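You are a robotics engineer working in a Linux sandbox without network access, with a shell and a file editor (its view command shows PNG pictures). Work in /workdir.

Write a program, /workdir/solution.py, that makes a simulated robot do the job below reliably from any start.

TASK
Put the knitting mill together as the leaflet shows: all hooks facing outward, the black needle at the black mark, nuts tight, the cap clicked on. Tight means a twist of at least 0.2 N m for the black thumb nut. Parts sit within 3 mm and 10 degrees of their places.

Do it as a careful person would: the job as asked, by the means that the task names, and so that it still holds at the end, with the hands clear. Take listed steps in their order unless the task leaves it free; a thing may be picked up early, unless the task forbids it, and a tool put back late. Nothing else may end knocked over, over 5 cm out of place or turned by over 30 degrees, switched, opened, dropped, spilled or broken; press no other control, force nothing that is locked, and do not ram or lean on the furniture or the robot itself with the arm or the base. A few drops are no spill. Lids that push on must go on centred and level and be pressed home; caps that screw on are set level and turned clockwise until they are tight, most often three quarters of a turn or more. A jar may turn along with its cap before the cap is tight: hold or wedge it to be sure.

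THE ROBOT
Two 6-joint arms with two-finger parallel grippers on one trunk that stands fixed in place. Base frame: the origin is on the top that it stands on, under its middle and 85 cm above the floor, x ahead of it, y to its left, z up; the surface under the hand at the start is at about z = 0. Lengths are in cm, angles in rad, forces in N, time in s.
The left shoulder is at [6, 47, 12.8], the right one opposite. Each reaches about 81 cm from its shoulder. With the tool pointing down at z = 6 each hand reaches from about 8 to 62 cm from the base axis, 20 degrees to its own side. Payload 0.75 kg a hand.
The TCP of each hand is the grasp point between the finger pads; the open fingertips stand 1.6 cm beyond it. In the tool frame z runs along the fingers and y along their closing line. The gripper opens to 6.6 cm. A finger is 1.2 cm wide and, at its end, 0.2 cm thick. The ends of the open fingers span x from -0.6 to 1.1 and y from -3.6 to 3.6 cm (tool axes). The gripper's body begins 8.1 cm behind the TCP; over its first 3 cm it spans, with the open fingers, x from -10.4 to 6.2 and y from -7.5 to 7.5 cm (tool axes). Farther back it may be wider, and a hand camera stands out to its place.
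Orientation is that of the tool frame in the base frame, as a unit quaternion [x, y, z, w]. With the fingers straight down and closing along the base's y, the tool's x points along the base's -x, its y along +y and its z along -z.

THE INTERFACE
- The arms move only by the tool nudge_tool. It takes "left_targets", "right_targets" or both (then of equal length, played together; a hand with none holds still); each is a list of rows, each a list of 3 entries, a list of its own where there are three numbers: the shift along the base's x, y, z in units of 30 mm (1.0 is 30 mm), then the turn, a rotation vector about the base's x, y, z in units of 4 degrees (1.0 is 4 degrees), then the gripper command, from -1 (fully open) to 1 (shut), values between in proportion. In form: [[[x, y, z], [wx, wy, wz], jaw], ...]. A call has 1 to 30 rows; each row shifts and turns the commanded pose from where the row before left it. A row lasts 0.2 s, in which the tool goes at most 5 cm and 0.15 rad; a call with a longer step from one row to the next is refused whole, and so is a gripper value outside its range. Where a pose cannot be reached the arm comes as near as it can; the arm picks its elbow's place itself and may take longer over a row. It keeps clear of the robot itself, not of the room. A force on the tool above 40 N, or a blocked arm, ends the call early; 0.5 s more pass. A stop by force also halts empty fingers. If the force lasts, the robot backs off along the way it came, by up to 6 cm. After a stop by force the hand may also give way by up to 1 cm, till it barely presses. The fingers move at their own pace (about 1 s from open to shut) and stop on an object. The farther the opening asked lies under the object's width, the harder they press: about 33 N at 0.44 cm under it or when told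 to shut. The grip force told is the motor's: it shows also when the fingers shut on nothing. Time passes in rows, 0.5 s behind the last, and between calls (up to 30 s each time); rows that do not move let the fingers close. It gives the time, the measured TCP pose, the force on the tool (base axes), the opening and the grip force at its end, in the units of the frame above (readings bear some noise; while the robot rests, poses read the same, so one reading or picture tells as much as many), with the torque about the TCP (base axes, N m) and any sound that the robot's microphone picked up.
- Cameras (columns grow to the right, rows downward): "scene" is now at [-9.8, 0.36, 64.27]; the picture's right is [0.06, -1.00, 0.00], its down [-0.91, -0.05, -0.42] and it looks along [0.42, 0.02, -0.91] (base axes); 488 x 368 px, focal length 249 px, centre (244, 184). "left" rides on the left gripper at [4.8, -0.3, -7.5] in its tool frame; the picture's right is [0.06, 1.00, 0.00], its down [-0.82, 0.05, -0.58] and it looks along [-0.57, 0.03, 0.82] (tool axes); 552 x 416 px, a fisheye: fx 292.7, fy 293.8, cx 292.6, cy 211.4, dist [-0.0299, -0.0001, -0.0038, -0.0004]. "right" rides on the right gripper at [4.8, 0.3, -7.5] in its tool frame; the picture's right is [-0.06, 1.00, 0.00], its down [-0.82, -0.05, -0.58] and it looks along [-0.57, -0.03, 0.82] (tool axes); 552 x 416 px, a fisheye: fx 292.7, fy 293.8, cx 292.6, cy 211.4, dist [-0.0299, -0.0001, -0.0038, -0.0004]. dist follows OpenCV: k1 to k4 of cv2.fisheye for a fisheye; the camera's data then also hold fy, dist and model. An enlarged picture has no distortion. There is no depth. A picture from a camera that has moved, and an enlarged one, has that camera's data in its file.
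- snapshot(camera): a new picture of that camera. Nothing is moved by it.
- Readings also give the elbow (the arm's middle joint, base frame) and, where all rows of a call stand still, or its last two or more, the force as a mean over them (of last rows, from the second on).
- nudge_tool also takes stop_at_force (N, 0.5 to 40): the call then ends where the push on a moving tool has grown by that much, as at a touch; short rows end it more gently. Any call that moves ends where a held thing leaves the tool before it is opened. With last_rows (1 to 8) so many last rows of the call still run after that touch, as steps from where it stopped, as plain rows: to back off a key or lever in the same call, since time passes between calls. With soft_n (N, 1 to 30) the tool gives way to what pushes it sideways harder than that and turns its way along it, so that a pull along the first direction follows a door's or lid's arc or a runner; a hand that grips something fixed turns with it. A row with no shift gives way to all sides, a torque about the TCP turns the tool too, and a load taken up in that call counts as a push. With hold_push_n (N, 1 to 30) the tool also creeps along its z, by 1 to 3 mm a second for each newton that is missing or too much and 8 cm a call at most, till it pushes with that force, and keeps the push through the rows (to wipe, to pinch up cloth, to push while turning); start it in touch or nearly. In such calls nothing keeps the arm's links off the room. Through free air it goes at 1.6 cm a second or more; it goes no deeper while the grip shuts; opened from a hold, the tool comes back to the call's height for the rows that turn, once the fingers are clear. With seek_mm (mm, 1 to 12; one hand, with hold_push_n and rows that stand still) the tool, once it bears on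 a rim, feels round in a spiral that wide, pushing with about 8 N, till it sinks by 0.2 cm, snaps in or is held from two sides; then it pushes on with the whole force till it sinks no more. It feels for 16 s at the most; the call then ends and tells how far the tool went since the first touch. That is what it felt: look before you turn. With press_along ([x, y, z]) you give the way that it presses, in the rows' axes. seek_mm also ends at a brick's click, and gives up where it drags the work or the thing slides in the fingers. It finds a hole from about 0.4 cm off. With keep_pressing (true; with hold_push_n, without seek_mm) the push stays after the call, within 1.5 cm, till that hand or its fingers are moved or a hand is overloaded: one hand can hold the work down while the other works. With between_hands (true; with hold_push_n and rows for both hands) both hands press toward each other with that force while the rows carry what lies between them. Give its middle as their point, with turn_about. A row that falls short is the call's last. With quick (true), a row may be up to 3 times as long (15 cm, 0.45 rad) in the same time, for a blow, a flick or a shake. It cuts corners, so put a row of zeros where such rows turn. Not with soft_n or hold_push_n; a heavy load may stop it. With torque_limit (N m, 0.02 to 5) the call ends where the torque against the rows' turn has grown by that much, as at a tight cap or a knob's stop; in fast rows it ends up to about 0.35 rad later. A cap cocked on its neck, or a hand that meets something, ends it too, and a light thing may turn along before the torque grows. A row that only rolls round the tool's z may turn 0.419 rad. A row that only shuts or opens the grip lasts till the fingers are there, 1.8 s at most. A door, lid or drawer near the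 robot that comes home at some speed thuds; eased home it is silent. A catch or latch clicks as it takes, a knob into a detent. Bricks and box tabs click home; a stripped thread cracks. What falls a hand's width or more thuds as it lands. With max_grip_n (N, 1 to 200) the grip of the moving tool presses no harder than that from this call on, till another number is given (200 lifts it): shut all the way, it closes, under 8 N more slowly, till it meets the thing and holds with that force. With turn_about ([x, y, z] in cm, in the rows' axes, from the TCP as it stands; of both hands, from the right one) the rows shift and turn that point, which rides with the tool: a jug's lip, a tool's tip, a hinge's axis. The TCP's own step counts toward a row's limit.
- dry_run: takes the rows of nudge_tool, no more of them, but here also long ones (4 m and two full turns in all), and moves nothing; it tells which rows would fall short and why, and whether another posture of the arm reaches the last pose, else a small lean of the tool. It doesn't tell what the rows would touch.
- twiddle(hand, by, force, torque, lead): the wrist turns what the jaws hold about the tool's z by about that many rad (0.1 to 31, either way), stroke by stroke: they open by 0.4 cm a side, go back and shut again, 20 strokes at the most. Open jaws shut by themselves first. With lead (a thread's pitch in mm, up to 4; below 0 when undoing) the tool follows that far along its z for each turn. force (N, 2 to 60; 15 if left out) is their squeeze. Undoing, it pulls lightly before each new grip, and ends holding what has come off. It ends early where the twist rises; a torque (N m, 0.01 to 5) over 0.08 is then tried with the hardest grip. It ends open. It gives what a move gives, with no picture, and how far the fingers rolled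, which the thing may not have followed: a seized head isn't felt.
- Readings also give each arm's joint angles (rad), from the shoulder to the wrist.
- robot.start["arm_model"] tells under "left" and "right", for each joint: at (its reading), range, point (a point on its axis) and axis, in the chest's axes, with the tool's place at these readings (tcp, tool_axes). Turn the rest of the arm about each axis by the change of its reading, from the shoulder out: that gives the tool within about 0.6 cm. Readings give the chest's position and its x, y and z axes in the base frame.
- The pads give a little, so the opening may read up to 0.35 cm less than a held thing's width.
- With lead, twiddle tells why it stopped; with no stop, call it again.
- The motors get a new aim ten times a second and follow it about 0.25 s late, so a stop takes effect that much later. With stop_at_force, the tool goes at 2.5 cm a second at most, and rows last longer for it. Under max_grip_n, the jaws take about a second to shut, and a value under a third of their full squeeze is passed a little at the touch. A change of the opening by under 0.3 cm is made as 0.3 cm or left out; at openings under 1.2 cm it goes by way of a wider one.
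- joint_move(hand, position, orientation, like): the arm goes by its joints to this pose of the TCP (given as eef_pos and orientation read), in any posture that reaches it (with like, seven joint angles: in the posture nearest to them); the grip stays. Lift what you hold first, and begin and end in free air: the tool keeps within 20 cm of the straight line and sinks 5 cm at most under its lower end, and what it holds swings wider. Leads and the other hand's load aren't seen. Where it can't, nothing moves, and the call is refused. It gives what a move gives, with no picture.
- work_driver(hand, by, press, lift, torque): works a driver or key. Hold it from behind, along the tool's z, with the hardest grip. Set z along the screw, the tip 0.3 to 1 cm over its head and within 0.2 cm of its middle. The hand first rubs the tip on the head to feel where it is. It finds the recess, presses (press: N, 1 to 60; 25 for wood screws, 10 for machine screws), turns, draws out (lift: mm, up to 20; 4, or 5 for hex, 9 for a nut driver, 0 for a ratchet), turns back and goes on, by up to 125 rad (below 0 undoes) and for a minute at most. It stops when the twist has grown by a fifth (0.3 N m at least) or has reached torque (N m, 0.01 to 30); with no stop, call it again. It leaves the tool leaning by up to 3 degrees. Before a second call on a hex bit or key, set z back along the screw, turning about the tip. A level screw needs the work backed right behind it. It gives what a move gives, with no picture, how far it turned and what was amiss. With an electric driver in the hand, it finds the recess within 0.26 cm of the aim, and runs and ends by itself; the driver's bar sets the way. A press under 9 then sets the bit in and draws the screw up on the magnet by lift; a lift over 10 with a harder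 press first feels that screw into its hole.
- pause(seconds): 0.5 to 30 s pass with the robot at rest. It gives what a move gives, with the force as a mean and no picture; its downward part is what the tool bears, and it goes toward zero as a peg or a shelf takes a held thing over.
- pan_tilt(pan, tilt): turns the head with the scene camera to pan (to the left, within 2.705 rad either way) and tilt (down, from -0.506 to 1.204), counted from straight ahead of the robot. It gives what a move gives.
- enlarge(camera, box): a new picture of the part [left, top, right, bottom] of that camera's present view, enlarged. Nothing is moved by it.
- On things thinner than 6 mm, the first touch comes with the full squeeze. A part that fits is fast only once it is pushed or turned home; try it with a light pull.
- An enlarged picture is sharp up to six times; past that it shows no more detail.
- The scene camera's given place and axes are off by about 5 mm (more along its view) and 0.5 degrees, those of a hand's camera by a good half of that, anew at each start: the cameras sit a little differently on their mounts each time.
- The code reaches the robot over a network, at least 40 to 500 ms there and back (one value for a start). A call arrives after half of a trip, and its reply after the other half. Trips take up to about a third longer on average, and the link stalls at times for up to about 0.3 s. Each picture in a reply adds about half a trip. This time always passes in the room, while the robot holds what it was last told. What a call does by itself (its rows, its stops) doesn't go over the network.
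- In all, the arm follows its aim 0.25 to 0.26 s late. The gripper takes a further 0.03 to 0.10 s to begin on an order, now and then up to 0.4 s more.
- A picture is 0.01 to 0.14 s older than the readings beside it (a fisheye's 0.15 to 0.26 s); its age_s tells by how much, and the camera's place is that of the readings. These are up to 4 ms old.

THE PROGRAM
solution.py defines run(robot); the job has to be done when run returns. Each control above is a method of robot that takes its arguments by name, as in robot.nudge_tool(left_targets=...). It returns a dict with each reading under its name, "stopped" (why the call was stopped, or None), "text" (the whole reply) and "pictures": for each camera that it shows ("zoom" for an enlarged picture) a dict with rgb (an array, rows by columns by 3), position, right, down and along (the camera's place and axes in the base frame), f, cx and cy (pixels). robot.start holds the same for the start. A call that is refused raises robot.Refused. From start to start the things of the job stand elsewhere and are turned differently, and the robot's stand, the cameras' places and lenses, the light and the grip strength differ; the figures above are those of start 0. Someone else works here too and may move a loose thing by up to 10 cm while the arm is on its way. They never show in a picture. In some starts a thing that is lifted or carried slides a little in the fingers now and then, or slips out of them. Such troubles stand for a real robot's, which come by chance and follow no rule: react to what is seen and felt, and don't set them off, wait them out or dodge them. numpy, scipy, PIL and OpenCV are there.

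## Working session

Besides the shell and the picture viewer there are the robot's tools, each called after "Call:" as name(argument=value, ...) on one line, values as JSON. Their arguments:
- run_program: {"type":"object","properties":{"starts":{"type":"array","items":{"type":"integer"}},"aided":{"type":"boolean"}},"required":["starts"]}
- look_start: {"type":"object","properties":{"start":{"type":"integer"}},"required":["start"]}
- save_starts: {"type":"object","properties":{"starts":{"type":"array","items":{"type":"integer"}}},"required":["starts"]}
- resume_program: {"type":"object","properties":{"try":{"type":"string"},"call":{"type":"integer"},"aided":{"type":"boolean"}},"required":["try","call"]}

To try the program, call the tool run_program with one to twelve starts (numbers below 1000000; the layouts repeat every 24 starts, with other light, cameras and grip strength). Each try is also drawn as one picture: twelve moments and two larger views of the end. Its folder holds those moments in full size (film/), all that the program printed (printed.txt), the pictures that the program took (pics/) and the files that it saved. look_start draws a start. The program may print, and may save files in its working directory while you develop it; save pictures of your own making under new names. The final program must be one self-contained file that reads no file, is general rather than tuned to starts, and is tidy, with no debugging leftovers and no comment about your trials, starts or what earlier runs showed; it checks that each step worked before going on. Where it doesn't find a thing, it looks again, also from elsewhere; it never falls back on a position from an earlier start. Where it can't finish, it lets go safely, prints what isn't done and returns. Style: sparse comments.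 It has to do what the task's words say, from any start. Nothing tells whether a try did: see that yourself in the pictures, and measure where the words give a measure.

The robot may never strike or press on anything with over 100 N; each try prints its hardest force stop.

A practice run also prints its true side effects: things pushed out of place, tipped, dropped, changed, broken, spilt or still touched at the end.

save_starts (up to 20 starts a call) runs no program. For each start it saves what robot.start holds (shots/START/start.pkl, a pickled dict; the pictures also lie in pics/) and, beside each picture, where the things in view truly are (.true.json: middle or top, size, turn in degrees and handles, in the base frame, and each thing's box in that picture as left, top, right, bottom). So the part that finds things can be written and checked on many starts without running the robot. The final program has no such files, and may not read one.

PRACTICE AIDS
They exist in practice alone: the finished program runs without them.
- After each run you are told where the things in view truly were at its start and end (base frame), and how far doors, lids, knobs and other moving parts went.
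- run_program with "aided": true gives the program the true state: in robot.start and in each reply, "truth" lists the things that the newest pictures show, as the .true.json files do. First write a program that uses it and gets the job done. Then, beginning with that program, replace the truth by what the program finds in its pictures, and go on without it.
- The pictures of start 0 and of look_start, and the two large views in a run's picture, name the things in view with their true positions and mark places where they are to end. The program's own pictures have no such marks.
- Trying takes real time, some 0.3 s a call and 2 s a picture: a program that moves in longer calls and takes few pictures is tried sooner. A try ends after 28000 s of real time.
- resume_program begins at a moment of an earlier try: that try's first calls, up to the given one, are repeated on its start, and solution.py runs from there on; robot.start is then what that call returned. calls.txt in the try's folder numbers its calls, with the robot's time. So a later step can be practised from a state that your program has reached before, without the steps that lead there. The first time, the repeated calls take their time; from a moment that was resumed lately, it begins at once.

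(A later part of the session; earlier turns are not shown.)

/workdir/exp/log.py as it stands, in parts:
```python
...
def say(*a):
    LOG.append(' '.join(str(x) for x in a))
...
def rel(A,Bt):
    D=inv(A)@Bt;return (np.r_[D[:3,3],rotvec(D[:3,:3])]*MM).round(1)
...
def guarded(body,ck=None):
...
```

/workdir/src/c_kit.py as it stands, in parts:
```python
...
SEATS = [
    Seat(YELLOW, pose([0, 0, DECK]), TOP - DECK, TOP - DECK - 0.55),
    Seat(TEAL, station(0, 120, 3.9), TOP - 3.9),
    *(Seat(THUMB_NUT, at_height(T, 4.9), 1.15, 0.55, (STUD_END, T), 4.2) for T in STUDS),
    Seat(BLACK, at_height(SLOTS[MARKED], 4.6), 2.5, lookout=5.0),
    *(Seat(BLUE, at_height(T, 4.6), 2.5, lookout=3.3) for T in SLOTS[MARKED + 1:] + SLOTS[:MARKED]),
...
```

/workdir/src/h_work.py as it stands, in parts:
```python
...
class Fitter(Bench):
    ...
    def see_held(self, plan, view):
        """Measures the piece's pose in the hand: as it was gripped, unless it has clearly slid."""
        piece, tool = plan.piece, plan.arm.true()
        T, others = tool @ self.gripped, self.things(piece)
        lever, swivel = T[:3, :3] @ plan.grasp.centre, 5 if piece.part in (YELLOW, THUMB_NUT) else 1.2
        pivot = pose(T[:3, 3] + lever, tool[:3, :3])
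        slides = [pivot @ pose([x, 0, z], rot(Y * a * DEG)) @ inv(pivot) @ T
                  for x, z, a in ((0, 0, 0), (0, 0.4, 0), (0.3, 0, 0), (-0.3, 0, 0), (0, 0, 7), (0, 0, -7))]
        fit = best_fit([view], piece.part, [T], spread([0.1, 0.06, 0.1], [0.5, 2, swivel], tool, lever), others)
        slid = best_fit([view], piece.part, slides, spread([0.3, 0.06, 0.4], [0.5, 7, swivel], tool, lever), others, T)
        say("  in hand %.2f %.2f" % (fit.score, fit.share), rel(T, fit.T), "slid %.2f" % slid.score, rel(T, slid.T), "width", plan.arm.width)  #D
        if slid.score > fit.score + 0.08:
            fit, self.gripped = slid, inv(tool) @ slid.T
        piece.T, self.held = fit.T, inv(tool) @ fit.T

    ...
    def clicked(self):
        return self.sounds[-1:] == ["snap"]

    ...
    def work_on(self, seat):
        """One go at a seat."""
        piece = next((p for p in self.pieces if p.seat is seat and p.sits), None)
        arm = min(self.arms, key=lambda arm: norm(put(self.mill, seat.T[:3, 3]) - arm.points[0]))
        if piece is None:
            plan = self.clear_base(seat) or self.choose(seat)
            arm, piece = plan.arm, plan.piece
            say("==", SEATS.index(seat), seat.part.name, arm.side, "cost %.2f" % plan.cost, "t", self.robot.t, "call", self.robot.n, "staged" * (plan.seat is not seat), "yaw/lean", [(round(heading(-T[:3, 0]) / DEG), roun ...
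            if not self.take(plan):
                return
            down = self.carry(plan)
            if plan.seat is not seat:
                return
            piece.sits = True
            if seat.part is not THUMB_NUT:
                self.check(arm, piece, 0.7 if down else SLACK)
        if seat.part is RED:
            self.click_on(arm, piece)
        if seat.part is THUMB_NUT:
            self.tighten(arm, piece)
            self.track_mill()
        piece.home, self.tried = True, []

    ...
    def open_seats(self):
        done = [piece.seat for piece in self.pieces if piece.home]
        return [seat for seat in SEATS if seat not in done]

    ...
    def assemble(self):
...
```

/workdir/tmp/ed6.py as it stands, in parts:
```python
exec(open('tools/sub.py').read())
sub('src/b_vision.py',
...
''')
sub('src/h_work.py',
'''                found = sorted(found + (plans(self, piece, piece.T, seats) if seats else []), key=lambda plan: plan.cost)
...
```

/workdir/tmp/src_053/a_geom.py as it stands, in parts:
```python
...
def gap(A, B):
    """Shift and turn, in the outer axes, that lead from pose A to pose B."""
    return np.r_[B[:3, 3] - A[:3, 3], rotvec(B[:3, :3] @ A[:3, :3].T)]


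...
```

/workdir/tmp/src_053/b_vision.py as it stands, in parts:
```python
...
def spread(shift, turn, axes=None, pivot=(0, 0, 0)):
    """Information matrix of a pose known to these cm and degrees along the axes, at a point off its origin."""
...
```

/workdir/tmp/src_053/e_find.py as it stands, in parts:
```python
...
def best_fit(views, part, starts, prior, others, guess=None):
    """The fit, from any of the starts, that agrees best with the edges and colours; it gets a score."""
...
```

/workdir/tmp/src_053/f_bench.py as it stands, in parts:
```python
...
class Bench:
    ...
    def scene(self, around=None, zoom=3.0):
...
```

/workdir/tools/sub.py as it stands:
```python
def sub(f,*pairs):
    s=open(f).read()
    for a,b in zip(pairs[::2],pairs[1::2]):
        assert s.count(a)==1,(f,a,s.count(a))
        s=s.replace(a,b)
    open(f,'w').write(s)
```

View /workdir/tmp/m.png

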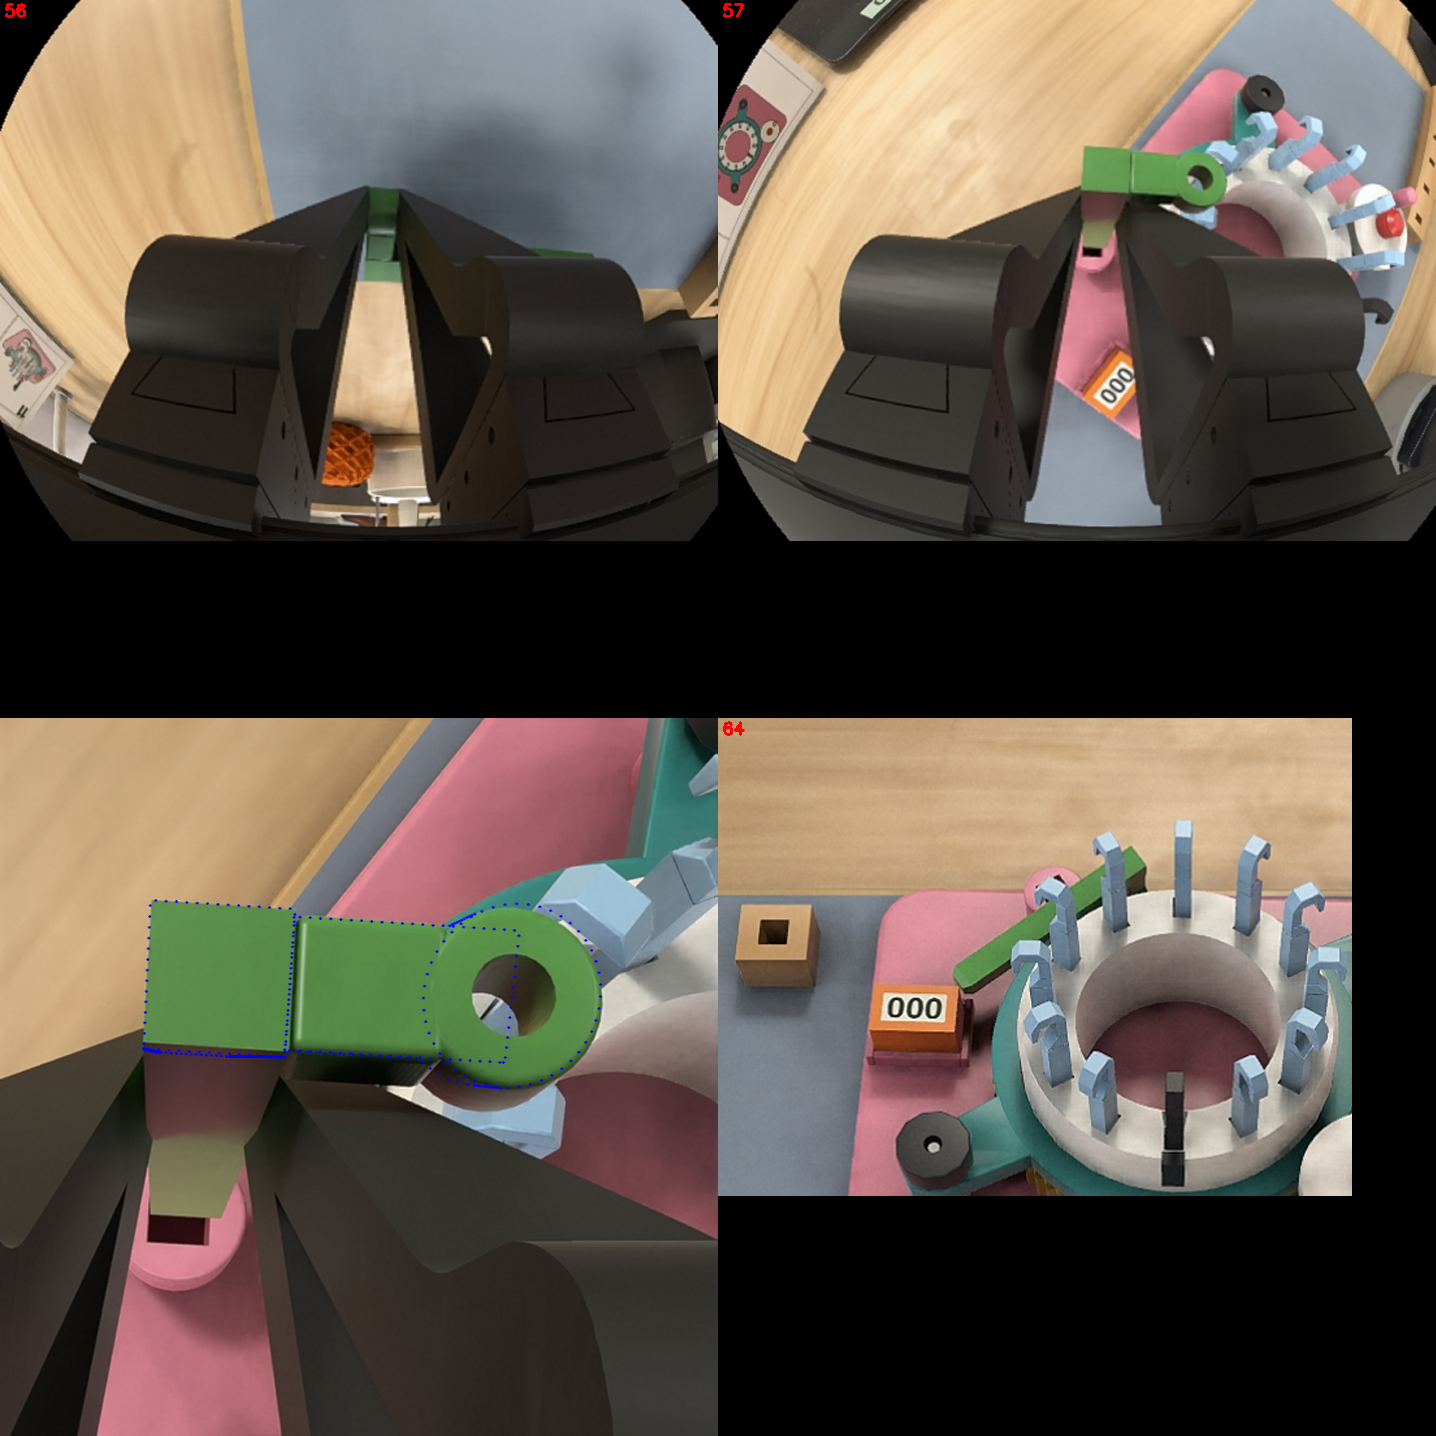

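```bash
cd /workdir; cat > tmp/r2.py <<'E'
import glob,re,numpy as np
for f in sorted(glob.glob('runs/0[3-5]*/log.txt')):
    L=open(f).read().split('\n');cur=''
    for i,l in enumerate(L):
        if l.startswith('== '): cur=l[:38]
        m=re.match(r'\s+in hand ([\d.]+) ([\d.]+) \[(.*?)\] slid ([\d.]+) \[(.*?)\]',l)
        if m and float(m[4])>float(m[1])+0.06:
            nxt=[x for x in L[i+1:i+60] if x.startswith(('!!','== ')) ][:1]
            print(f[5:-8],cur[3:],m[1],m[2],'->',m[4],'[',' '.join(m[5].split()),']', nxt[0][:40] if nxt and nxt[0].startswith('!!') else '')
E
python3 tmp/r2.py | cut -c1-190; cat runs/0[3-5]*/log.txt | grep -c "in hand"
```

```text
030_start11 1 teal clamp ring right cost 0.61 t 0.41 0.21 -> 0.59 [ -0.6 2.7 -11.1 0.1 -6.5 -1.6 ] !! the mill is not where it was t 188.7 
030_start31 4 black needle left cost 0.69 t 477 0.40 0.37 -> 0.57 [ -0. 0.8 1.1 0.7 0.6 -0.6 ] 
035_start11 skew 2.0 0.45 2 ('left', np.float64 0.31 0.03 -> 0.38 [ 5.3 -1.4 -3.1 -10. -24.2 -5.2 ] 
035_start19 1 teal clamp ring right cost 0.57 t 0.53 0.22 -> 0.76 [ 0.4 0. -5.8 -0.1 -3.8 -0. ] 
035_start28 skew 2.0 0.45 4 ('left', np.float64 0.33 0.04 -> 0.65 [ 0.3 2.4 2.1 7.6 -4.8 13.2 ] 
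035_start9 skew 2.0 0.45 2 ('left', np.float64 0.31 0.04 -> 0.56 [ -0.6 -1.8 -0.6 -8.3 -5.2 -11.8 ] 
038_start26 8 blue needle right cost 0.64 t 992 0.50 0.46 -> 0.57 [ 3.1 -1.3 -2.5 -1.8 -5.1 -0.9 ] 
038_start28 19 green yarn guide left cost 3.27  0.78 0.45 -> 0.86 [ 0.4 0.9 0.6 1.2 -0.3 -0.3 ] 
038_start32 1 teal clamp ring right cost 0.60 t 0.52 0.22 -> 0.66 [ -0.1 0.5 -6.8 -0.1 -3.5 -0.4 ] 
043_start38 4 black needle right cost 0.99 t 63 0.60 0.45 -> 0.67 [ 3.5 0. 6.2 0.2 0.2 -0.6 ] 
043_start49 4 black needle left cost 0.71 t 502 0.41 0.44 -> 0.51 [ -1. -0.2 -0.5 -0.1 1.6 1.9 ] 
046_start58 1 teal clamp ring right cost 0.56 t 0.58 0.24 -> 0.73 [ -1.5 0. -6.9 -0.1 -3. -0. ] 
046_start59 4 black needle left cost 0.74 t 518 0.51 0.44 -> 0.58 [ -4.6 -0.6 -0.6 -0.3 4.2 0.1 ] 
047_start62 4 black needle left cost 0.67 t 559 0.53 0.36 -> 0.61 [ -5.4 -1. 0.8 -0.6 5.3 1.1 ] 
047_start66 13 blue needle left cost 0.56 t 108 0.55 0.58 -> 0.65 [ 0.2 -0.3 -5.6 -0.1 0.8 0.3 ] 
047_start72 4 black needle left cost 0.70 t 569 0.56 0.61 -> 0.63 [ -0.5 0.3 0.6 0.3 0.8 0.3 ] 
048_start78 7 blue needle right cost 0.56 t 598 0.29 0.36 -> 0.37 [ -1.6 -0.3 1.2 -0.1 2.3 -0.3 ] 
048_start79 6 blue needle right cost 0.55 t 578 0.52 0.55 -> 0.59 [ 0. -0.9 -0.1 -0.8 0.1 1.2 ] 
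048_start82 7 blue needle right cost 0.54 t 599 0.32 0.46 -> 0.39 [ 0.1 -0.1 -0. -0.1 0.1 -1.1 ] 
048_start85 4 black needle left cost 0.61 t 782 0.60 0.44 -> 0.68 [ -4.7 0.2 0.9 0.4 4.6 0.5 ] 
048_start85 18 orange row counter left cost 0.4 0.70 0.38 -> 0.97 [ 0.2 0.1 -5.8 -0.1 -2.5 0.1 ] 
048_start86 4 black needle left cost 0.67 t 463 0.52 0.40 -> 0.60 [ -4.3 -0.7 1. -0.5 4.3 0.1 ] 
052_start101 4 black needle left cost 0.67 t 511 0.62 0.55 -> 0.70 [ 0.3 0.3 1.1 0.5 0.7 0.2 ] 
052_start101 19 green yarn guide left cost 2.01  0.59 0.30 -> 0.66 [ -0.3 16.2 1.4 10.9 0.1 -0. ] !! the left hand cannot reach [30.2  6.1
052_start88 1 teal clamp ring right cost 0.60 t 0.52 0.23 -> 0.71 [ -0.5 0.2 -6.5 -0. -4.2 -0.1 ] 
052_start91 4 black needle left cost 0.70 t 519 0.49 0.44 -> 0.56 [ -2.3 -0.2 2.4 -0.2 3.6 2.3 ] 
052_start98 4 black needle left cost 0.66 t 632 0.58 0.59 -> 0.66 [ 1.3 0.1 3.3 0.2 -1.2 -0.1 ] 
055_start1 18 orange row counter left cost 0.7 0.50 0.18 -> 0.79 [ -4.6 0.4 4.7 1.3 20.7 0.1 ] 
055_start2 18 orange row counter left cost 3.4 0.75 0.39 -> 0.91 [ 0.6 1.1 2.1 6.2 -3.8 -1.6 ] !! the orange row counter does not go in
055_start20 19 green yarn guide left cost 1.94  0.54 0.26 -> 0.66 [ 0.2 23.9 2.6 16.1 -0.2 0.1 ] !! the green yarn guide is not on its se
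055_start3 19 green yarn guide left cost 4.94  0.58 0.31 -> 0.68 [ 0.4 22.4 2.6 15.1 -0.3 0.2 ] !! the green yarn guide is not on its se
1824
```

```bash
cd /workdir; for r in 048_start85 048_start86 047_start62 046_start59 052_start98; do echo "--- $r"; grep -A32 '^== 4 black' runs/$r/log.txt | grep -vE 'sink|\[[0-9]+ ' | awk '/^== 5|# ck seat 5/{exit} {print}' | cut -c1-170 | tail -n +3; done; grep -A40 '^== 19' runs/052_start101/log.txt | grep -vE 'sink|\[[0-9]+ |review' | cut -c1-170 | head -40
```

```text
--- 048_start85
  inspect 0.73 0.66 0.94 [-0.6  1.   0.1  0.6  0.2  0.4]
  at grasp [ 0.1  0.  -0.   0.1 -0.2 -0.3]
  width 0.55 [-0.1  0.5 -0.7  0.3 -0.1 -0.3]
   mill 0.65 n 543 [ 0.   0.4 -0.1 -0.1 -0.  -0.1]
  in hand 0.60 0.44 [-0.4  0.8  0.4  0.8  0.6  2.6] slid 0.68 [-4.7  0.2  0.9  0.4  4.6  0.5] width 0.55
   lower 2.25 [-0.4  0.2 23.9 -0.  -0.1 -0. ] [6.6, -18.3, 3.5] []
   lower 1.15 [-0.3 -0.1 11.8 -0.1 -0.1 -0. ] [-0.4, -1.8, 4.6] []
   lower 0.00 [-0.6  0.3  0.3 -0.3 -0.1  0. ] [0.1, -2.8, 9.2] []
   lower -0.30 [-0.3 -1.3  0.5 -0.6 -0.2 -0.2] [0.2, -0.9, 8.9] []
   margin []
  check 0.57 0.66 0.90 [ 0.1 -0.2 -1.7  0.1 -0.3 -2.2]
--- 048_start86
  inspect 0.56 0.47 0.91 [-0.1  0.7 -0.3  0.1  0.2  0.4]
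  at grasp [-0.1  0.6 -0.3 -0.1 -0.2  0.1]
  width 0.54 [-0.3  0.7 -0.8 -0.1  0.1  0.5]
   mill 0.68 n 551 [-0.   0.5  0.5  0.   0.  -0.1]
  in hand 0.52 0.40 [-0.1 -0.1 -0.  -0.1  0.1  1.5] slid 0.60 [-4.3 -0.7  1.  -0.5  4.3  0.1] width 0.54
   lower 2.25 [-0.4 -0.3 25.4 -0.1  0.  -0.1] [-0.3, -0.2, 7.4] []
   lower 1.15 [ 1.6 -3.6 25.1 -1.4 -0.5  0.1] [4.0, -10.7, 21.0] []
   mill 0.66 n 471 [-0.2 -0.   0.5 -0.1  0.3 -0. ]
  in hand 0.76 0.81 [ 4.9 -1.2  0.8 -1.3 -4.5 -0.8] slid 0.76 [ 6.4 -1.   1.1 -1.1 -5.8 -1.2] width 0.54
   lower 2.25 [ 0.3  0.2 22.6 -0.1  0.   0.2] [3.2, -6.0, 4.8] []
   lower 1.15 [ 0.3  0.4 13.2 -0.3 -0.2  0.1] [2.6, -5.5, 5.1] []
   lower 0.00 [ 0.2  0.2  4.9 -0.3 -0.2 -0.2] [1.1, -1.2, 5.3] []
   lower -0.30 [ 0.1  0.1 -0.1 -0.3 -0.2  0.2] [-1.6, 5.1, 1.5] []
   margin []
  check 0.48 0.64 0.95 [-0.3  0.9 -0.6  1.  -1.   0.6]
--- 047_start62
  inspect 0.71 0.54 0.93 [-1.3  0.7 -0.3  0.1  0.1  0.9]
  at grasp [-0.3  0.3 -0.5 -0.3 -0.2  0.2]
  width 0.54 [-0.3  0.7 -0.7 -0.2 -0.2  0.2]
   mill 0.60 n 547 [ 0.1  0.2  0.6 -0.1  0.   0. ]
  in hand 0.53 0.36 [-0.1 -0.2 -0.1  0.   0.3  3. ] slid 0.61 [-5.4 -1.   0.8 -0.6  5.3  1.1] width 0.54
   lower 2.25 [ 0.5 -1.3 25.8 -0.5 -0.2  0.3] [5.9, -12.4, 15.8] []
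   lower 1.15 [ 1.  -3.  25.8 -1.6 -0.2  0.2] [3.3, -10.3, 21.9] []
   mill 0.64 n 513 [ 0.   0.1 -0.   0.   0.1  0. ]
  in hand 0.73 0.60 [ 4.1 -0.9  1.  -1.1 -3.4  0. ] slid 0.77 [ 3.4 -1.   1.4 -1.1 -2.6 -0.2] width 0.54
   lower 2.25 [ 0.6  0.9 21.8  0.  -0.1  0.4] [2.5, -4.3, 5.2] []
   lower 1.15 [ 0.5  1.1 12.4 -0.  -0.1  0.4] [1.4, -2.7, 4.8] []
   lower 0.00 [ 0.4  0.3  2.7 -0.2 -0.2  0.3] [1.6, -2.6, 7.9] []
   lower -0.30 [ 0.2 -0.7  1.3 -0.4 -0.2  0.3] [3.3, -9.4, 16.6] []
   margin []
  check 0.54 0.67 0.91 [-0.3  0.9 -1.4  0.8 -1.   0.4]
--- 046_start59
  inspect 0.67 0.66 0.97 [-0.5  0.2  0.2  0.2  0.2  0.2]
  at grasp [ 0.3  0.3 -0.2  0.1  0.1  0.2]
  width 0.54 [-0.6  0.2 -0.6  0.1 -0.3 -0.3]
   mill 0.66 n 520 [-0.1  0.5  0.6 -0.  -0.  -0. ]
  in hand 0.51 0.44 [-0.3  0.1 -0.3  0.2  0.6  1.6] slid 0.58 [-4.6 -0.6 -0.6 -0.3  4.2  0.1] width 0.54
   lower 2.25 [-0.5  0.4 20.5 -0.  -0.  -0.2] [3.1, -7.0, 6.0] []
   lower 1.15 [-0.9  0.3 13.4 -0.2  0.   0. ] [-0.3, -3.1, 4.6] []
   lower 0.00 [-0.4  0.1  3.9 -0.3  0.1  0.1] [0.5, -4.0, 5.5] []
   lower -0.30 [-0.1  0.3  0.4 -0.4  0.1 -0.2] [1.7, -2.7, 5.4] []
   margin []
  check 0.45 0.54 0.92 [-0.1 -0.3 -0.8 -0.  -0.4 -1.1]
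--- 052_start98
  inspect 0.69 0.64 0.90 [-0.4  1.2  0.3  0.1  0.2  0.5]
  at grasp [ 0.1 -0.4  0.4  0.  -0.   0.2]
  width 0.53 [ 0.3  0.1 -0.5 -0.   0.1  0.2]
   mill 0.64 n 568 [0.2 0.4 0.3 0.  0.  0.1]
  in hand 0.58 0.59 [ 0.2 -0.2 -0.1 -0.   0.2  1.6] slid 0.66 [ 1.3  0.1  3.3  0.2 -1.2 -0.1] width 0.53
   lower 2.25 [-0.2  0.6 22.9 -0.2  0.   0.1] [-1.2, 1.9, 4.0] []
   lower 1.15 [-0.2  0.1 12.3 -0.2 -0.2 -0.1] [1.6, -1.8, 5.0] []
   lower 0.00 [-0.6  0.1  0.3 -0.1  0.  -0.2] [-0.9, -2.4, 4.4] []
   lower -0.30 [-0.2 -0.  -0.6 -0.1  0.  -0.1] [0.1, -0.2, 9.1] []
   margin []
  check 0.42 0.57 0.97 [ 0.2 -0.1 -2.2  0.  -0.3 -0.9]
== 19 green yarn guide left cost 6.04 t 1119.0 call 649 staged yaw/lean [(-91, 2), (88, 0)]
  inspect 0.94 0.74 0.99 [ 0.2 -1.1 -0.8  0.5  0.3 -0.7]
  at grasp [-0.2 -0.5 -0.5  0.1  0.2 -0.2]
  width 0.76 [-0.1 -0.5 -1.1  0.2  0.2 -0.2]
   mill 0.00 n 0 [0. 0. 0. 0. 0. 0.]
  in hand 0.83 0.76 [-0.2 -0.5 -0.2 -0.2 -0.2 -0.5] slid 0.83 [-0.2 -0.5 -0.2 -0.2 -0.2 -0.6] width 0.76
   lower 0.10 [-0.1  0.6  1.4  0.1 -0.  -0.1] [-1.0, 0.1, 5.5] []
   lower -0.20 [-0.5  0.2 -0.2  0.2  0.1  0.3] [-2.6, 3.2, 9.2] []
# ck seat 19 call 667
== 19 green yarn guide left cost 2.01 t 1179.9 call 667  yaw/lean [(178, 50), (123, 40)]
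  inspect 0.99 0.77 0.99 [-0.2  1.5 -1.9 -2.8  0.3  0.2]
  at grasp [ 0.1  0.2  0.5 -0.1 -0.1  0.1]
  width 0.88 [ 0.1 -0.1 -0.1 -0.3 -0.   0.1]
   mill 0.53 n 149 [-0.7  0.7 -0.9  0.8 -0.2  0.1]
  in hand 0.59 0.30 [-0.4  0.3 -0.2 -0.1  0.2 -0. ] slid 0.66 [-0.3 16.2  1.4 10.9  0.1 -0. ] width 0.88
   landmark 3.10 [-0.2 -0.4  0. ]
   lower 1.75 [-0.2  0.5 18.   0.2 -0.1 -0.1] [-1.3, 0.8, 5.3] []
   lower 0.65 [ 0.7 -0.4  7.3  0.2 -0.1 -0.2] [0.1, -0.8, 6.0] []
   lower 0.00 [ 0.9 -0.2  2.4  0.1 -0.1 -0. ] [1.8, -0.5, 5.6] []
!! the left hand cannot reach [30.2  6.1  8.7] t 1222.8 call 687 [[], []]
# ck seat 19 call 687
   lower 1.70 [ 1.   0.9 16.4 -0.1 -0.1  0. ] [-1.6, 0.0, 3.3] []
   lower 0.60 [-0.1  0.9  6.4  0.1 -0.1  0.1] [1.7, 0.6, 4.0] []
   lower 0.00 [ 0.3  0.7  0.5  0.1 -0.   0.1] [-6.6, 2.7, 6.3] []
   lower -0.30 [ 0.5  0.4  0.  -0.1  0.   0. ] [-3.8, 4.4, 11.6] []
  track 0.66 [ 0.1  0.1  0.  -0.  -0.  -0. ]
--
== 19 green yarn guide left cost 3.09 t 1256.7 call 710 staged yaw/lean [(-2, 40), (-147, 50)]
  inspect 0.91 0.65 0.99 [ 2.3  1.4 -1.4  0.9 -1.4 -0.4]
  at grasp [-0.2 -0.3  0.7  0.1 -0.2 -0.1]
  width 0.88 [-1.2 -0.5  0.3 -0.2 -0.  -0.2]
   mill 0.69 n 389 [-0.6  1.  -0.1  0.1  0.2 -0.4]
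  in hand 0.92 0.81 [-0.3  0.5 -0.2  0.3  0.1 -0. ] slid 0.92 [-0.2  0.5 -0.2  0.1  0.1 -0. ] width 0.88
   landmark 2.81 [ 0.  -0.2  0. ]
   lower 1.75 [-0.1  0.  17.8  0.  -0.1 -0.1] [0.4, -0.6, 3.4] []
   lower 0.65 [ 0.5 -0.7  6.2  0.1  0.1 -0. ] [1.0, -1.3, 4.9] []
   lower 0.00 [ 0.7 -0.5 -0.1  0.  -0.   0. ] [0.4, -0.8, 4.6] []
   lower -0.30 [ 0.6 -0.6 -2.4 -0.1  0.1  0.1] [2.6, -0.8, 6.4] []
# ck seat 19 call 731
== 19 green yarn guide left cost 1.72 t 1302.6 call 731  yaw/lean [(-57, 15), (33, 15)]
```

```bash
cd /workdir; for s in 0 1 2 3 6 10 13 17; do echo "--- $s"; grep -E '^==|^!!|^green|^orange|spot|rival|inspect' runs/055_start$s/log.txt | cut -c1-140 | uniq | head -24; done
```

```text
--- 0
  spot yellow gear ring 0.84 [32.29 31.74  1.5 ]
  spot teal clamp ring 0.93 [ 24.71 -23.38   1.1 ]
  spot teal clamp ring 0.15 [ 35.38 -46.12   4.92]
  spot white crank wheel 0.89 [10.68 -1.98  4.09]
  spot red cap 0.92 [10.91 -8.62  1.46]
  spot orange row counter 0.94 [-0.22 26.78  0.99]
  spot green yarn guide 0.91 [19.38 24.77  1.26]
  spot black thumb nut 0.85 [10.95  9.98  1.53]
  spot black thumb nut 0.80 [10.89  4.75  1.65]
orange row counter [ -1.  258.8  -0.2  -0.5   0.1 156.7]
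green yarn guide [237.8 236.7  14.9 -62.3 -78.2  76.9]
== 19 green yarn guide left cost 6.33 t 121.2 call 49 staged yaw/lean [(-169, 20), (-145, 70)]
  inspect 0.92 0.70 1.00 [ 1.3  0.9 -0.6 -0.9 -0.1  0.3]
== DROP green yarn guide [22.5  10.54] 0 0.0 [22.49 10.34  4.62]
!! dropped t 184.2 call 63 [[], []]
  spot yellow gear ring 0.83 [32.3  31.74  1.48]
  spot teal clamp ring 0.95 [ 24.68 -23.37   1.14]
  spot teal clamp ring 0.19 [ 36.42 -44.96   4.88]
  spot white crank wheel 0.90 [10.68 -1.99  4.07]
  spot red cap 0.94 [10.9  -8.62  1.47]
  spot orange row counter 0.94 [-0.21 26.78  0.98]
  spot green yarn guide 0.65 [20.57 11.85  4.79]
  spot black thumb nut 0.84 [10.96  9.98  1.49]
  spot black thumb nut 0.81 [10.89  4.77  1.66]
--- 1
  spot yellow gear ring 0.84 [29.45 34.46  1.53]
  spot teal clamp ring 0.93 [ 24.61 -24.94   1.18]
  spot teal clamp ring 0.21 [ 37.35 -47.93   5.02]
  spot white crank wheel 0.89 [10.63 -3.55  4.02]
  spot red cap 0.94 [ 10.86 -10.19   1.44]
  spot orange row counter 0.95 [-0.02 19.87  0.99]
  spot green yarn guide 0.86 [35.63 14.12  1.46]
  spot black thumb nut 0.88 [10.81  8.4   1.68]
  spot black thumb nut 0.81 [10.75  3.21  1.81]
orange row counter [  2.  205.6  -0.2  -0.3  -0.4   4.1]
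green yarn guide [ 389.6  180.7   10.9  -24.9 -105.8  111.2]
== 19 green yarn guide left cost 4.15 t 109.9 call 49 staged yaw/lean [(58, 26), (35, 60)]
  inspect 0.91 0.67 0.93 [ 1.4  0.7 -4.6 15.9 18.8  1.3]
== 19 green yarn guide left cost 8.39 t 121.8 call 51 staged yaw/lean [(46, 41), (35, 60)]
  inspect 0.91 0.66 0.96 [-0.4 -1.7 -0.2 -2.  -2.1  0.1]
== DROP green yarn guide [26.8  10.22] 0 0.8999999999999999 [26.75 10.32  5.26]
!! dropped t 172.8 call 63 [[], []]
  spot yellow gear ring 0.84 [29.47 34.46  1.52]
  spot teal clamp ring 0.95 [ 24.62 -24.94   1.17]
  spot teal clamp ring 0.20 [ 37.08 -48.     4.96]
  spot white crank wheel 0.89 [10.64 -3.55  4.02]
  spot red cap 0.94 [ 10.85 -10.19   1.46]
  spot orange row counter 0.95 [-0.   19.89  0.93]
  spot green yarn guide 0.47 [24.73  9.62  4.43]
--- 2
  spot yellow gear ring 0.86 [27.   29.46  1.73]
  spot teal clamp ring 0.96 [ 25.05 -23.91   1.18]
  spot white crank wheel 0.86 [10.9  -2.64  4.06]
  spot red cap 0.94 [11.19 -9.29  1.37]
  spot orange row counter 0.95 [ 3.63 25.38  0.99]
  spot green yarn guide 0.96 [28.32 17.44  1.44]
  spot black thumb nut 0.78 [10.95  4.13  1.85]
  spot black thumb nut 0.76 [11.74 10.51  1.76]
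orange row counter [ 37.7 252.1  -0.2  -0.3  -0.  108. ]
green yarn guide [258.5 136.1  14.5 -88.5  15.2 -17.4]
== 19 green yarn guide left cost 3.75 t 112.9 call 49 staged yaw/lean [(-112, 39), (35, 50)]
  inspect 0.93 0.74 0.93 [-1.   1.9 -1.4 -0.3  0.2 -0.4]
== DROP green yarn guide [25.68 11.03] 0 0.0 [25.64 11.03  3.78]
!! dropped t 146.0 call 62 [[], []]
  spot yellow gear ring 0.85 [26.99 29.46  1.74]
  spot teal clamp ring 0.95 [ 25.06 -23.91   1.17]
  spot white crank wheel 0.90 [10.9  -2.65  4.06]
  spot red cap 0.93 [11.19 -9.29  1.38]
  spot orange row counter 0.96 [ 3.63 25.36  1.03]
  spot green yarn guide 0.64 [24.69 12.06  3.93]
  spot black thumb nut 0.80 [10.99  4.14  1.74]
  spot black thumb nut 0.77 [11.76 10.53  1.73]
orange row counter [ 37.7 252.1  -0.2  -0.4  -0.1 108.1]
green yarn guide [228.5  89.1  16.9 -23.2  30.1  48.6]
--- 3
  spot yellow gear ring 0.85 [23.09 28.68  1.84]
  spot teal clamp ring 0.96 [ 24.79 -24.88   1.24]
  spot teal clamp ring 0.18 [ 33.97 -44.59   6.32]
  spot white crank wheel 0.90 [10.77 -3.54  4.05]
  spot red cap 0.92 [ 10.99 -10.17   1.51]
  spot orange row counter 0.92 [ 3.1  12.7   1.12]
  spot green yarn guide 0.96 [39.68 19.88  1.35]
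  spot black thumb nut 0.85 [10.85  8.42  1.86]
  spot black thumb nut 0.77 [10.82  3.24  1.97]
orange row counter [ 32.6 134.6  -0.1  -0.8  -0.1 144.3]
green yarn guide [361.2 218.5   5.4 -70.3  66.7 -69.6]
== 19 green yarn guide left cost 3.38 t 127.1 call 49 staged yaw/lean [(-180, 39), (35, 50)]
  inspect 0.89 0.59 0.97 [ 1.  -0.1  0.9 -0.8  0.7 -0.2]
== DROP green yarn guide [22.36  8.78] 0 0.0 [22.38  8.62  4.47]
!! dropped t 164.8 call 62 [[], []]
  spot yellow gear ring 0.85 [23.11 28.69  1.81]
  spot teal clamp ring 0.94 [ 24.8  -24.88   1.22]
  spot teal clamp ring 0.20 [ 36.09 -47.4    4.88]
  spot white crank wheel 0.91 [10.77 -3.55  4.05]
  spot red cap 0.93 [ 10.96 -10.17   1.56]
  spot orange row counter 0.92 [ 3.09 12.7   1.14]
  spot green yarn guide 0.40 [19.41  8.84  4.72]
  spot green yarn guide 0.34 [ 38.01 -43.68   2.5 ]
  spot green yarn guide 0.28 [ 50.12 -43.55   1.92]
--- 6
  spot yellow gear ring 0.80 [26.51 36.54  1.25]
  spot teal clamp ring 0.94 [ 26.05 -24.29   1.32]
  spot teal clamp ring 0.20 [ 37.59 -47.33   5.04]
  spot white crank wheel 0.87 [12.   -2.9   4.14]
  spot white crank wheel 0.57 [22.8  13.39  4.93]
  spot red cap 0.89 [  9.56 -11.66   1.49]
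  spot green yarn guide 0.95 [36.59 23.65  1.18]
  spot black thumb nut 0.85 [12.22  9.03  1.64]
  spot black thumb nut 0.82 [12.19  3.83  1.71]
green yarn guide [406.  247.2   6.1 -56.7 -85.4  85.2]
== 19 green yarn guide left cost 3.69 t 141.1 call 50 staged yaw/lean [(22, 40), (35, 50)]
  inspect 0.99 0.86 0.99 [-9.5 -2.8 -1.1 -0.7  8.   0.2]
== 19 green yarn guide left cost 3.37 t 154.1 call 52  yaw/lean [(20, 42), (125, 40)]
  inspect 0.98 0.77 0.98 [ 0.4  0.1 -0.2  0.2  0.1  0. ]
== DROP green yarn guide [23.84 11.28] 0 0.0 [23.97 11.24  4.26]
!! dropped t 196.4 call 65 [[], []]
  spot yellow gear ring 0.79 [26.49 36.52  1.28]
  spot teal clamp ring 0.94 [ 26.05 -24.3    1.31]
  spot teal clamp ring 0.20 [ 38.07 -45.25   4.8 ]
  spot white crank wheel 0.87 [12.   -2.89  4.15]
  spot white crank wheel 0.35 [21.42 -2.98  8.37]
  spot red cap 0.90 [  9.56 -11.67   1.47]
  spot green yarn guide 0.56 [23.11 11.64  5.15]
  spot black thumb nut 0.84 [12.24  9.04  1.58]
--- 10
  spot yellow gear ring 0.85 [29.51 29.79  1.82]
  spot teal clamp ring 0.95 [ 24.71 -23.48   1.28]
  spot white crank wheel 0.93 [10.64 -2.17  4.16]
  spot white crank wheel 0.49 [19.35  1.53  9.69]
  spot red cap 0.93 [10.93 -8.82  1.4 ]
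  spot green yarn guide 0.90 [34.72 -6.94  0.98]
  spot black thumb nut 0.85 [10.74  9.79  1.83]
  spot black thumb nut 0.79 [10.72  4.61  1.93]
green yarn guide [ 364.6  -36.4   19.7  -24.7 -124.3  124.2]
== 19 green yarn guide right cost 5.53 t 112.8 call 48 staged yaw/lean [(82, 32), (-55, 60)]
  rival 0.58 against 0.60
  inspect 0.60 0.32 0.75 [ 1.4 -5.5  4.7  0.6  9.5 -0.6]
== 19 green yarn guide right cost 4.10 t 124.8 call 50 staged yaw/lean [(76, 40), (-55, 50)]
  inspect 0.89 0.63 0.93 [  4.1   5.  -18.6   7.5  28.2   0.1]
== 19 green yarn guide right cost 8.45 t 139.5 call 52 staged yaw/lean [(-13, 14), (45, 15)]
  inspect 0.94 0.69 0.98 [ 1.1 -0.4  0.6 -0.7 -0.5 -0.2]
== DROP green yarn guide [22.62 11.26] 0 0.6 [22.53 11.58  5.89]
!! dropped t 195.8 call 64 [[], []]
  spot yellow gear ring 0.85 [29.52 29.8   1.81]
  spot teal clamp ring 0.95 [ 24.71 -23.47   1.29]
  spot white crank wheel 0.93 [10.65 -2.17  4.15]
  spot white crank wheel 0.61 [20.51  0.03  8.69]
  spot red cap 0.92 [10.93 -8.83  1.39]
  spot green yarn guide 0.77 [22.57 10.3   2.56]
--- 13
  spot yellow gear ring 0.85 [20.59 31.05  1.64]
  spot teal clamp ring 0.92 [ 24.77 -24.21   1.27]
  spot white crank wheel 0.89 [10.55 -2.95  4.13]
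  spot red cap 0.93 [10.88 -9.62  1.43]
  spot green yarn guide 0.96 [35.72 24.45  0.94]
  spot black thumb nut 0.83 [10.61  9.    1.73]
  spot black thumb nut 0.74 [10.6  3.8  1.9]
green yarn guide [405.7 248.8   4.5 -52.4 -79.   86.9]
== 19 green yarn guide left cost 2.09 t 124.3 call 48  yaw/lean [(19, 43), (125, 40)]
  inspect 0.99 0.79 0.99 [-0.8 -0.1  1.5 -1.1  0.   0.5]
== DROP green yarn guide [23.19  9.56] 0 0.8999999999999999 [23.19  9.59  5.06]
!! dropped t 162.7 call 61 [[], []]
  spot yellow gear ring 0.85 [20.58 31.04  1.66]
  spot teal clamp ring 0.93 [ 24.77 -24.21   1.27]
  spot white crank wheel 0.90 [10.5  -2.96  4.21]
  spot red cap 0.93 [10.88 -9.62  1.43]
  spot green yarn guide 0.77 [23.15  9.65  2.98]
  spot black thumb nut 0.83 [10.61  8.99  1.74]
  spot black thumb nut 0.75 [10.6   3.81  1.88]
green yarn guide [200.1 121.9  24.  -50.6  77.8 -84.4]
== 18 orange row counter left cost 6.42 t 177.0 call 77 staged yaw/lean [(-110, 13), (-90, 15)]
  inspect 0.99 0.93 0.98 [-1.6 -0.7  4.2 -0.9 -0.1 -0.3]
  spot orange row counter 0.92 [ 2.98 15.91  1.22]
== 18 orange row counter left cost 0.47 t 265.5 call 107  yaw/lean [(-163, 0), (-90, 0)]
--- 17
  spot yellow gear ring 0.83 [21.08 32.04  1.52]
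  spot teal clamp ring 0.92 [ 23.31 -24.16   1.48]
  spot teal clamp ring 0.22 [ 35.59 -47.03   5.11]
  spot white crank wheel 0.88 [ 9.11 -2.84  4.33]
  spot red cap 0.94 [ 9.45 -9.53  1.58]
  spot orange row counter 0.95 [-2.   23.82  1.1 ]
  spot green yarn guide 0.95 [21.1  19.02  1.39]
  spot black thumb nut 0.80 [9.29 9.11 1.61]
  spot black thumb nut 0.80 [9.29 3.87 1.76]
orange row counter [ -0.7 239.8  -0.1  -0.5  -0.4  12.8]
green yarn guide [200.2 222.1   9.8 -57.2  88.2 -98.5]
== 19 green yarn guide left cost 4.42 t 121.7 call 49  yaw/lean [(140, 48), (125, 40)]
  inspect 0.89 0.74 0.83 [-1.6 -0.7  4.1  5.6 -0.9  1.1]
== DROP green yarn guide [22.3  10.24] 0 0.0 [22.43 10.3   3.79]
!! dropped t 164.7 call 64 [[], []]
  spot yellow gear ring 0.82 [21.08 32.03  1.53]
  spot teal clamp ring 0.93 [ 23.3  -24.15   1.5 ]
  spot teal clamp ring 0.18 [ 35.14 -46.99   5.  ]
  spot white crank wheel 0.87 [ 9.1  -2.84  4.36]
  spot red cap 0.94 [ 9.47 -9.54  1.53]
  spot orange row counter 0.96 [-2.   23.82  1.1 ]
  spot green yarn guide 0.39 [19.53  8.88  4.25]
  spot green yarn guide 0.14 [ 32.57 -51.21   1.64]
  spot black thumb nut 0.78 [9.26 9.1  1.68]
```

```bash
cd /workdir; for s in 10 22; do echo "--- $s"; awk '/^== 18/{f=1} f' runs/055_start$s/log.txt | grep -E '^==|^!!|^orange|spot orange|rival|inspect|meets|check|in hand' | cut -c1-170 | uniq | head -50; done; grep -n "spot orange" runs/055_start10/log.txt | head
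```

```text
--- 10
== 18 orange row counter right cost 6.31 t 208.0 call 80 staged yaw/lean [(88, 10), (-45, 0)]
  rival 0.62 against 0.63
  inspect 0.63 0.37 0.82 [ -7.3 -10.3  14.2   8.3  -9.6 -18.1]
== 18 orange row counter left cost 8.00 t 258.5 call 82 staged yaw/lean [(69, 12), (-45, 30)]
  rival 0.68 against 0.72
  inspect 0.72 0.56 0.81 [ -7.8   5.   22.2   8.6 -16.4  17.1]
== 18 orange row counter right cost 11.80 t 301.4 call 85 staged yaw/lean [(-6, 38), (-180, 0)]
  rival 0.55 against 0.73
  inspect 0.73 0.41 0.92 [ 14.6   8.3 -38.9  -1.6  28.2   3. ]
== 18 orange row counter left cost 8.50 t 344.2 call 89 staged yaw/lean [(-92, 7), (90, 30)]
  rival 0.79 against 0.73
  inspect 0.79 0.57 0.86 [  2.3  -5.   -0.7 -24.6   8.4   8.1]
== 18 orange row counter right cost 5.58 t 384.9 call 92 staged yaw/lean [(179, 15), (45, 30)]
  inspect 0.93 0.81 0.88 [-3.3  1.6  3.6 -1.   0.3  0.7]
  in hand 0.89 0.72 [ 0.3 -1.8  0.3 -2.6 -0.2 -0.2] slid 0.89 [ 0.3 -2.2  0.1 -3.5 -0.2 -0.2] width 0.9
!! the right hand met something on its way down t 448.7 call 108 [[], ['stopped in row 3 (right hand): the force on the tool passed its limit at 40 N (the reading']]
== 18 orange row counter right cost 8.32 t 482.7 call 136 staged yaw/lean [(-7, 27), (-180, 20)]
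  rival 0.60 against 0.60
  inspect 0.60 0.34 0.71 [-6.   2.8  1.6 13.5  2.   4.5]
  spot orange row counter 0.92 [ 1.76 19.73  1.29]
== 18 orange row counter left cost 1.11 t 568.2 call 147  yaw/lean [(-151, 0), (0, 0)]
  rival 0.98 against 0.98
  inspect 0.98 0.80 0.98 [ 1.   0.4 -0.4  0.4 -0.1  0.2]
!! the left arm was stopped on its way: None t 597.1 call 157 [['left hand out of reach, approached as far as the arm can: row 8 (row 8: the arm would meet'], []]
== 18 orange row counter right cost 8.48 t 627.0 call 181 staged yaw/lean [(177, 12), (45, 0)]
  inspect 0.89 0.63 0.93 [ 3.2  1.2 -7.6 -6.4 19.   4.2]
== 18 orange row counter right cost 5.76 t 677.1 call 184 staged yaw/lean [(178, 27), (45, 40)]
  inspect 0.92 0.82 0.87 [ 0.2 -0.2 -0.6 -2.   1.7  0.7]
  in hand 0.86 0.80 [-0.2 -5.8  0.9 -8.8  0.3  0.1] slid 0.86 [-0.2 -5.9  0.9 -9.1  0.4  0.2] width 0.9
  spot orange row counter 0.92 [ 1.7  19.58  1.32]
== 18 orange row counter left cost 0.41 t 745.5 call 216  yaw/lean [(-61, 0), (-90, 0)]
  rival 0.97 against 0.97
  inspect 0.97 0.85 0.96 [ 0.8  0.6 -0.7  0.4 -0.1  0.3]
  in hand 0.86 0.59 [ 0.1  0.1  0.1 -0.1 -0.  -0.1] slid 0.86 [ 0.1  0.1  0.1 -0.1 -0.  -0.1] width 1.89
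  check 0.92 0.82 0.93 [-0.2 -0.5  0.5  0.2  0.3  0.3]
== 19 green yarn guide right cost 1.27 t 779.0 call 235  yaw/lean [(45, 40), (125, 50)]
  rival 0.79 against 0.75
  inspect 0.75 0.62 0.72 [  1.5   2.6   0.   10.8 -10.3  -0.8]
== 19 green yarn guide right cost 1.27 t 792.2 call 238  yaw/lean [(45, 25), (125, 50)]
  inspect 0.89 0.80 0.88 [-0.4 -0.8 -2.6  0.6 -2.1 -0.3]
  in hand 0.82 0.67 [ 0.  -0.1 -0.5 -0.3 -0.1 -0. ] slid 0.82 [ 0.  -0.2 -0.6 -0.4 -0.1 -0. ] width 0.9
  check 0.98 0.84 0.97 [  0.5  -0.6  -1.8  -0.6  -2.2 -89.8]
!! the green yarn guide is not on its seat t 827.7 call 259 [[], []]
== 19 green yarn guide left cost 1.73 t 838.8 call 273  yaw/lean [(-55, 17), (35, 15)]
  inspect 0.69 0.29 0.91 [ 1.1 -0.1  0.5 -0.4  0.2  0.5]
  in hand 0.77 0.52 [-0.1 -0.   0.2  0.1  0.1 -0.1] slid 0.77 [-0.1 -0.   0.2  0.1  0.1 -0.1] width 0.9
  check 0.79 0.46 0.92 [-0.7 -0.7 -2.1 -0.3  0.7  0. ]
--- 22
== 18 orange row counter left cost 7.82 t 1329.5 call 682 staged yaw/lean [(-85, 15), (-93, 15)]
  rival 0.95 against 0.00
  inspect 0.95 0.68 0.98 [-11.4 -44.4  -0.   -0.5  -0.2 -93.8]
== 18 orange row counter left cost 2.40 t 1379.5 call 686 staged yaw/lean [(-88, 35), (177, 55)]
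  rival 0.99 against 0.49
  inspect 0.99 0.80 1.00 [ 16.5 -17.2  -0.4   0.3  -1.1 -90. ]
== 18 orange row counter left cost 2.58 t 1385.5 call 689 staged yaw/lean [(-178, 36), (177, 55)]
  rival 0.95 against 0.86
  inspect 0.95 0.68 0.99 [-24.4  -0.8  -0.2  -4.9 179.2  -1.1]
== 18 orange row counter left cost 2.72 t 1394.3 call 692 staged yaw/lean [(1, 33), (177, 55)]
  rival 0.99 against 0.89
  inspect 0.99 0.89 1.00 [  25.1    1.9    0.5    4.9 -178.5    0.5]
== 18 orange row counter left cost 2.27 t 1407.4 call 696 staged yaw/lean [(2, 50), (-93, 40)]
  rival 0.84 against 0.84
  inspect 0.84 0.53 0.96 [-4.  -1.2 -1.4 -0.3 -0.1 -0.1]
  in hand 0.78 0.61 [-0.2  0.5 -1.9  1.8  0.2  0.5] slid 0.78 [-0.2  0.5 -1.9  1.8  0.2  0.5] width 3.09
== 18 orange row counter left cost 0.48 t 1461.5 call 719  yaw/lean [(-3, 0), (-93, 0)]
  rival 0.97 against 0.97
  inspect 0.97 0.95 0.96 [-1.   2.4 -0.3 -0.1 -0.1  0.1]
  in hand 0.72 0.60 [-0.2  0.1 -0.1 -0.3  0.2 -0. ] slid 0.72 [-0.2  0.1 -0.1 -0.3  0.2 -0. ] width 1.87
  check 0.87 0.84 0.94 [ 0.1  1.2  0.9  0.1 -0.   0.1]
== 19 green yarn guide left cost 3.65 t 1503.4 call 741 staged yaw/lean [(-72, 40), (32, 50)]
  inspect 0.98 0.77 0.99 [-0.4  1.  -1.   0.4 -2.6 -0.3]
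  in hand 0.86 0.60 [ 0.4 -0.4  0.2  0.  -0.3 -0.2] slid 0.85 [ 0.4 -0.4  0.2  0.  -0.3 -0.2] width 0.88
== 19 green yarn guide left cost 1.73 t 1560.2 call 765  yaw/lean [(-58, 15), (32, 15)]
  inspect 0.82 0.52 0.93 [-1.2  1.2 -1.9 -0.1  0.  -0.3]
  in hand 0.77 0.60 [-0.8  0.1 -0.9  0.2  0.4  0.1] slid 0.78 [-0.9  0.1 -1.1  0.2  0.3  0. ] width 0.92
  check 0.81 0.54 0.90 [-0.7 -0.5 -1.9 -0.3  0.5  0.2]
193:  spot orange row counter 0.92 [ 1.76 19.73  1.29]
267:  spot orange row counter 0.92 [ 1.7  19.58  1.32]
```

```bash
cd /workdir; cat > tmp/ed.py <<'E'
exec(open('tools/sub.py').read())
sub('src/h_work.py','''        slid = best_fit([view], piece.part, slides, spread([0.3, 0.06, 0.4], [0.5, 7, swivel], tool, lever), others, T)
''','''        usual = spread([0.3, 0.06, 0.4], [0.5, 7, swivel], tool, lever)
        slid = best_fit([view], piece.part, slides, usual, others, T)
        odds = gap(T, slid.T) @ usual @ gap(T, slid.T)
''')
sub('src/h_work.py','''rel(T, slid.T), "width", plan.arm.width)  #D
        if slid.score > fit.score + 0.08:
''','''rel(T, slid.T), "width", plan.arm.width, "odds %.1f" % odds)  #D
        if slid.score > fit.score + np.clip(0.03 * odds, 0.09, 0.25):  # a far slide needs more proof
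''')
sub('src/h_work.py','''say("==", SEATS.index(seat), seat.part.name,''','''say("==", SEATS.index(seat), piece.part.name,''')
E
python3 tmp/ed.py; cat > exp/e43.py <<'E'
def body(B,robot):
    B.assemble()
    say('DONE',len(B.open_seats()),B.clicked(),'t',robot.t,'calls',robot.n)
    B.scene();B.scene(B.mill[:3,3]+4*Z,4)
run=guarded(body,'/workdir/runs/055_start20/ck676.pkl')
E
./mk.sh exp/e43.py
```

```text
(no output)
```

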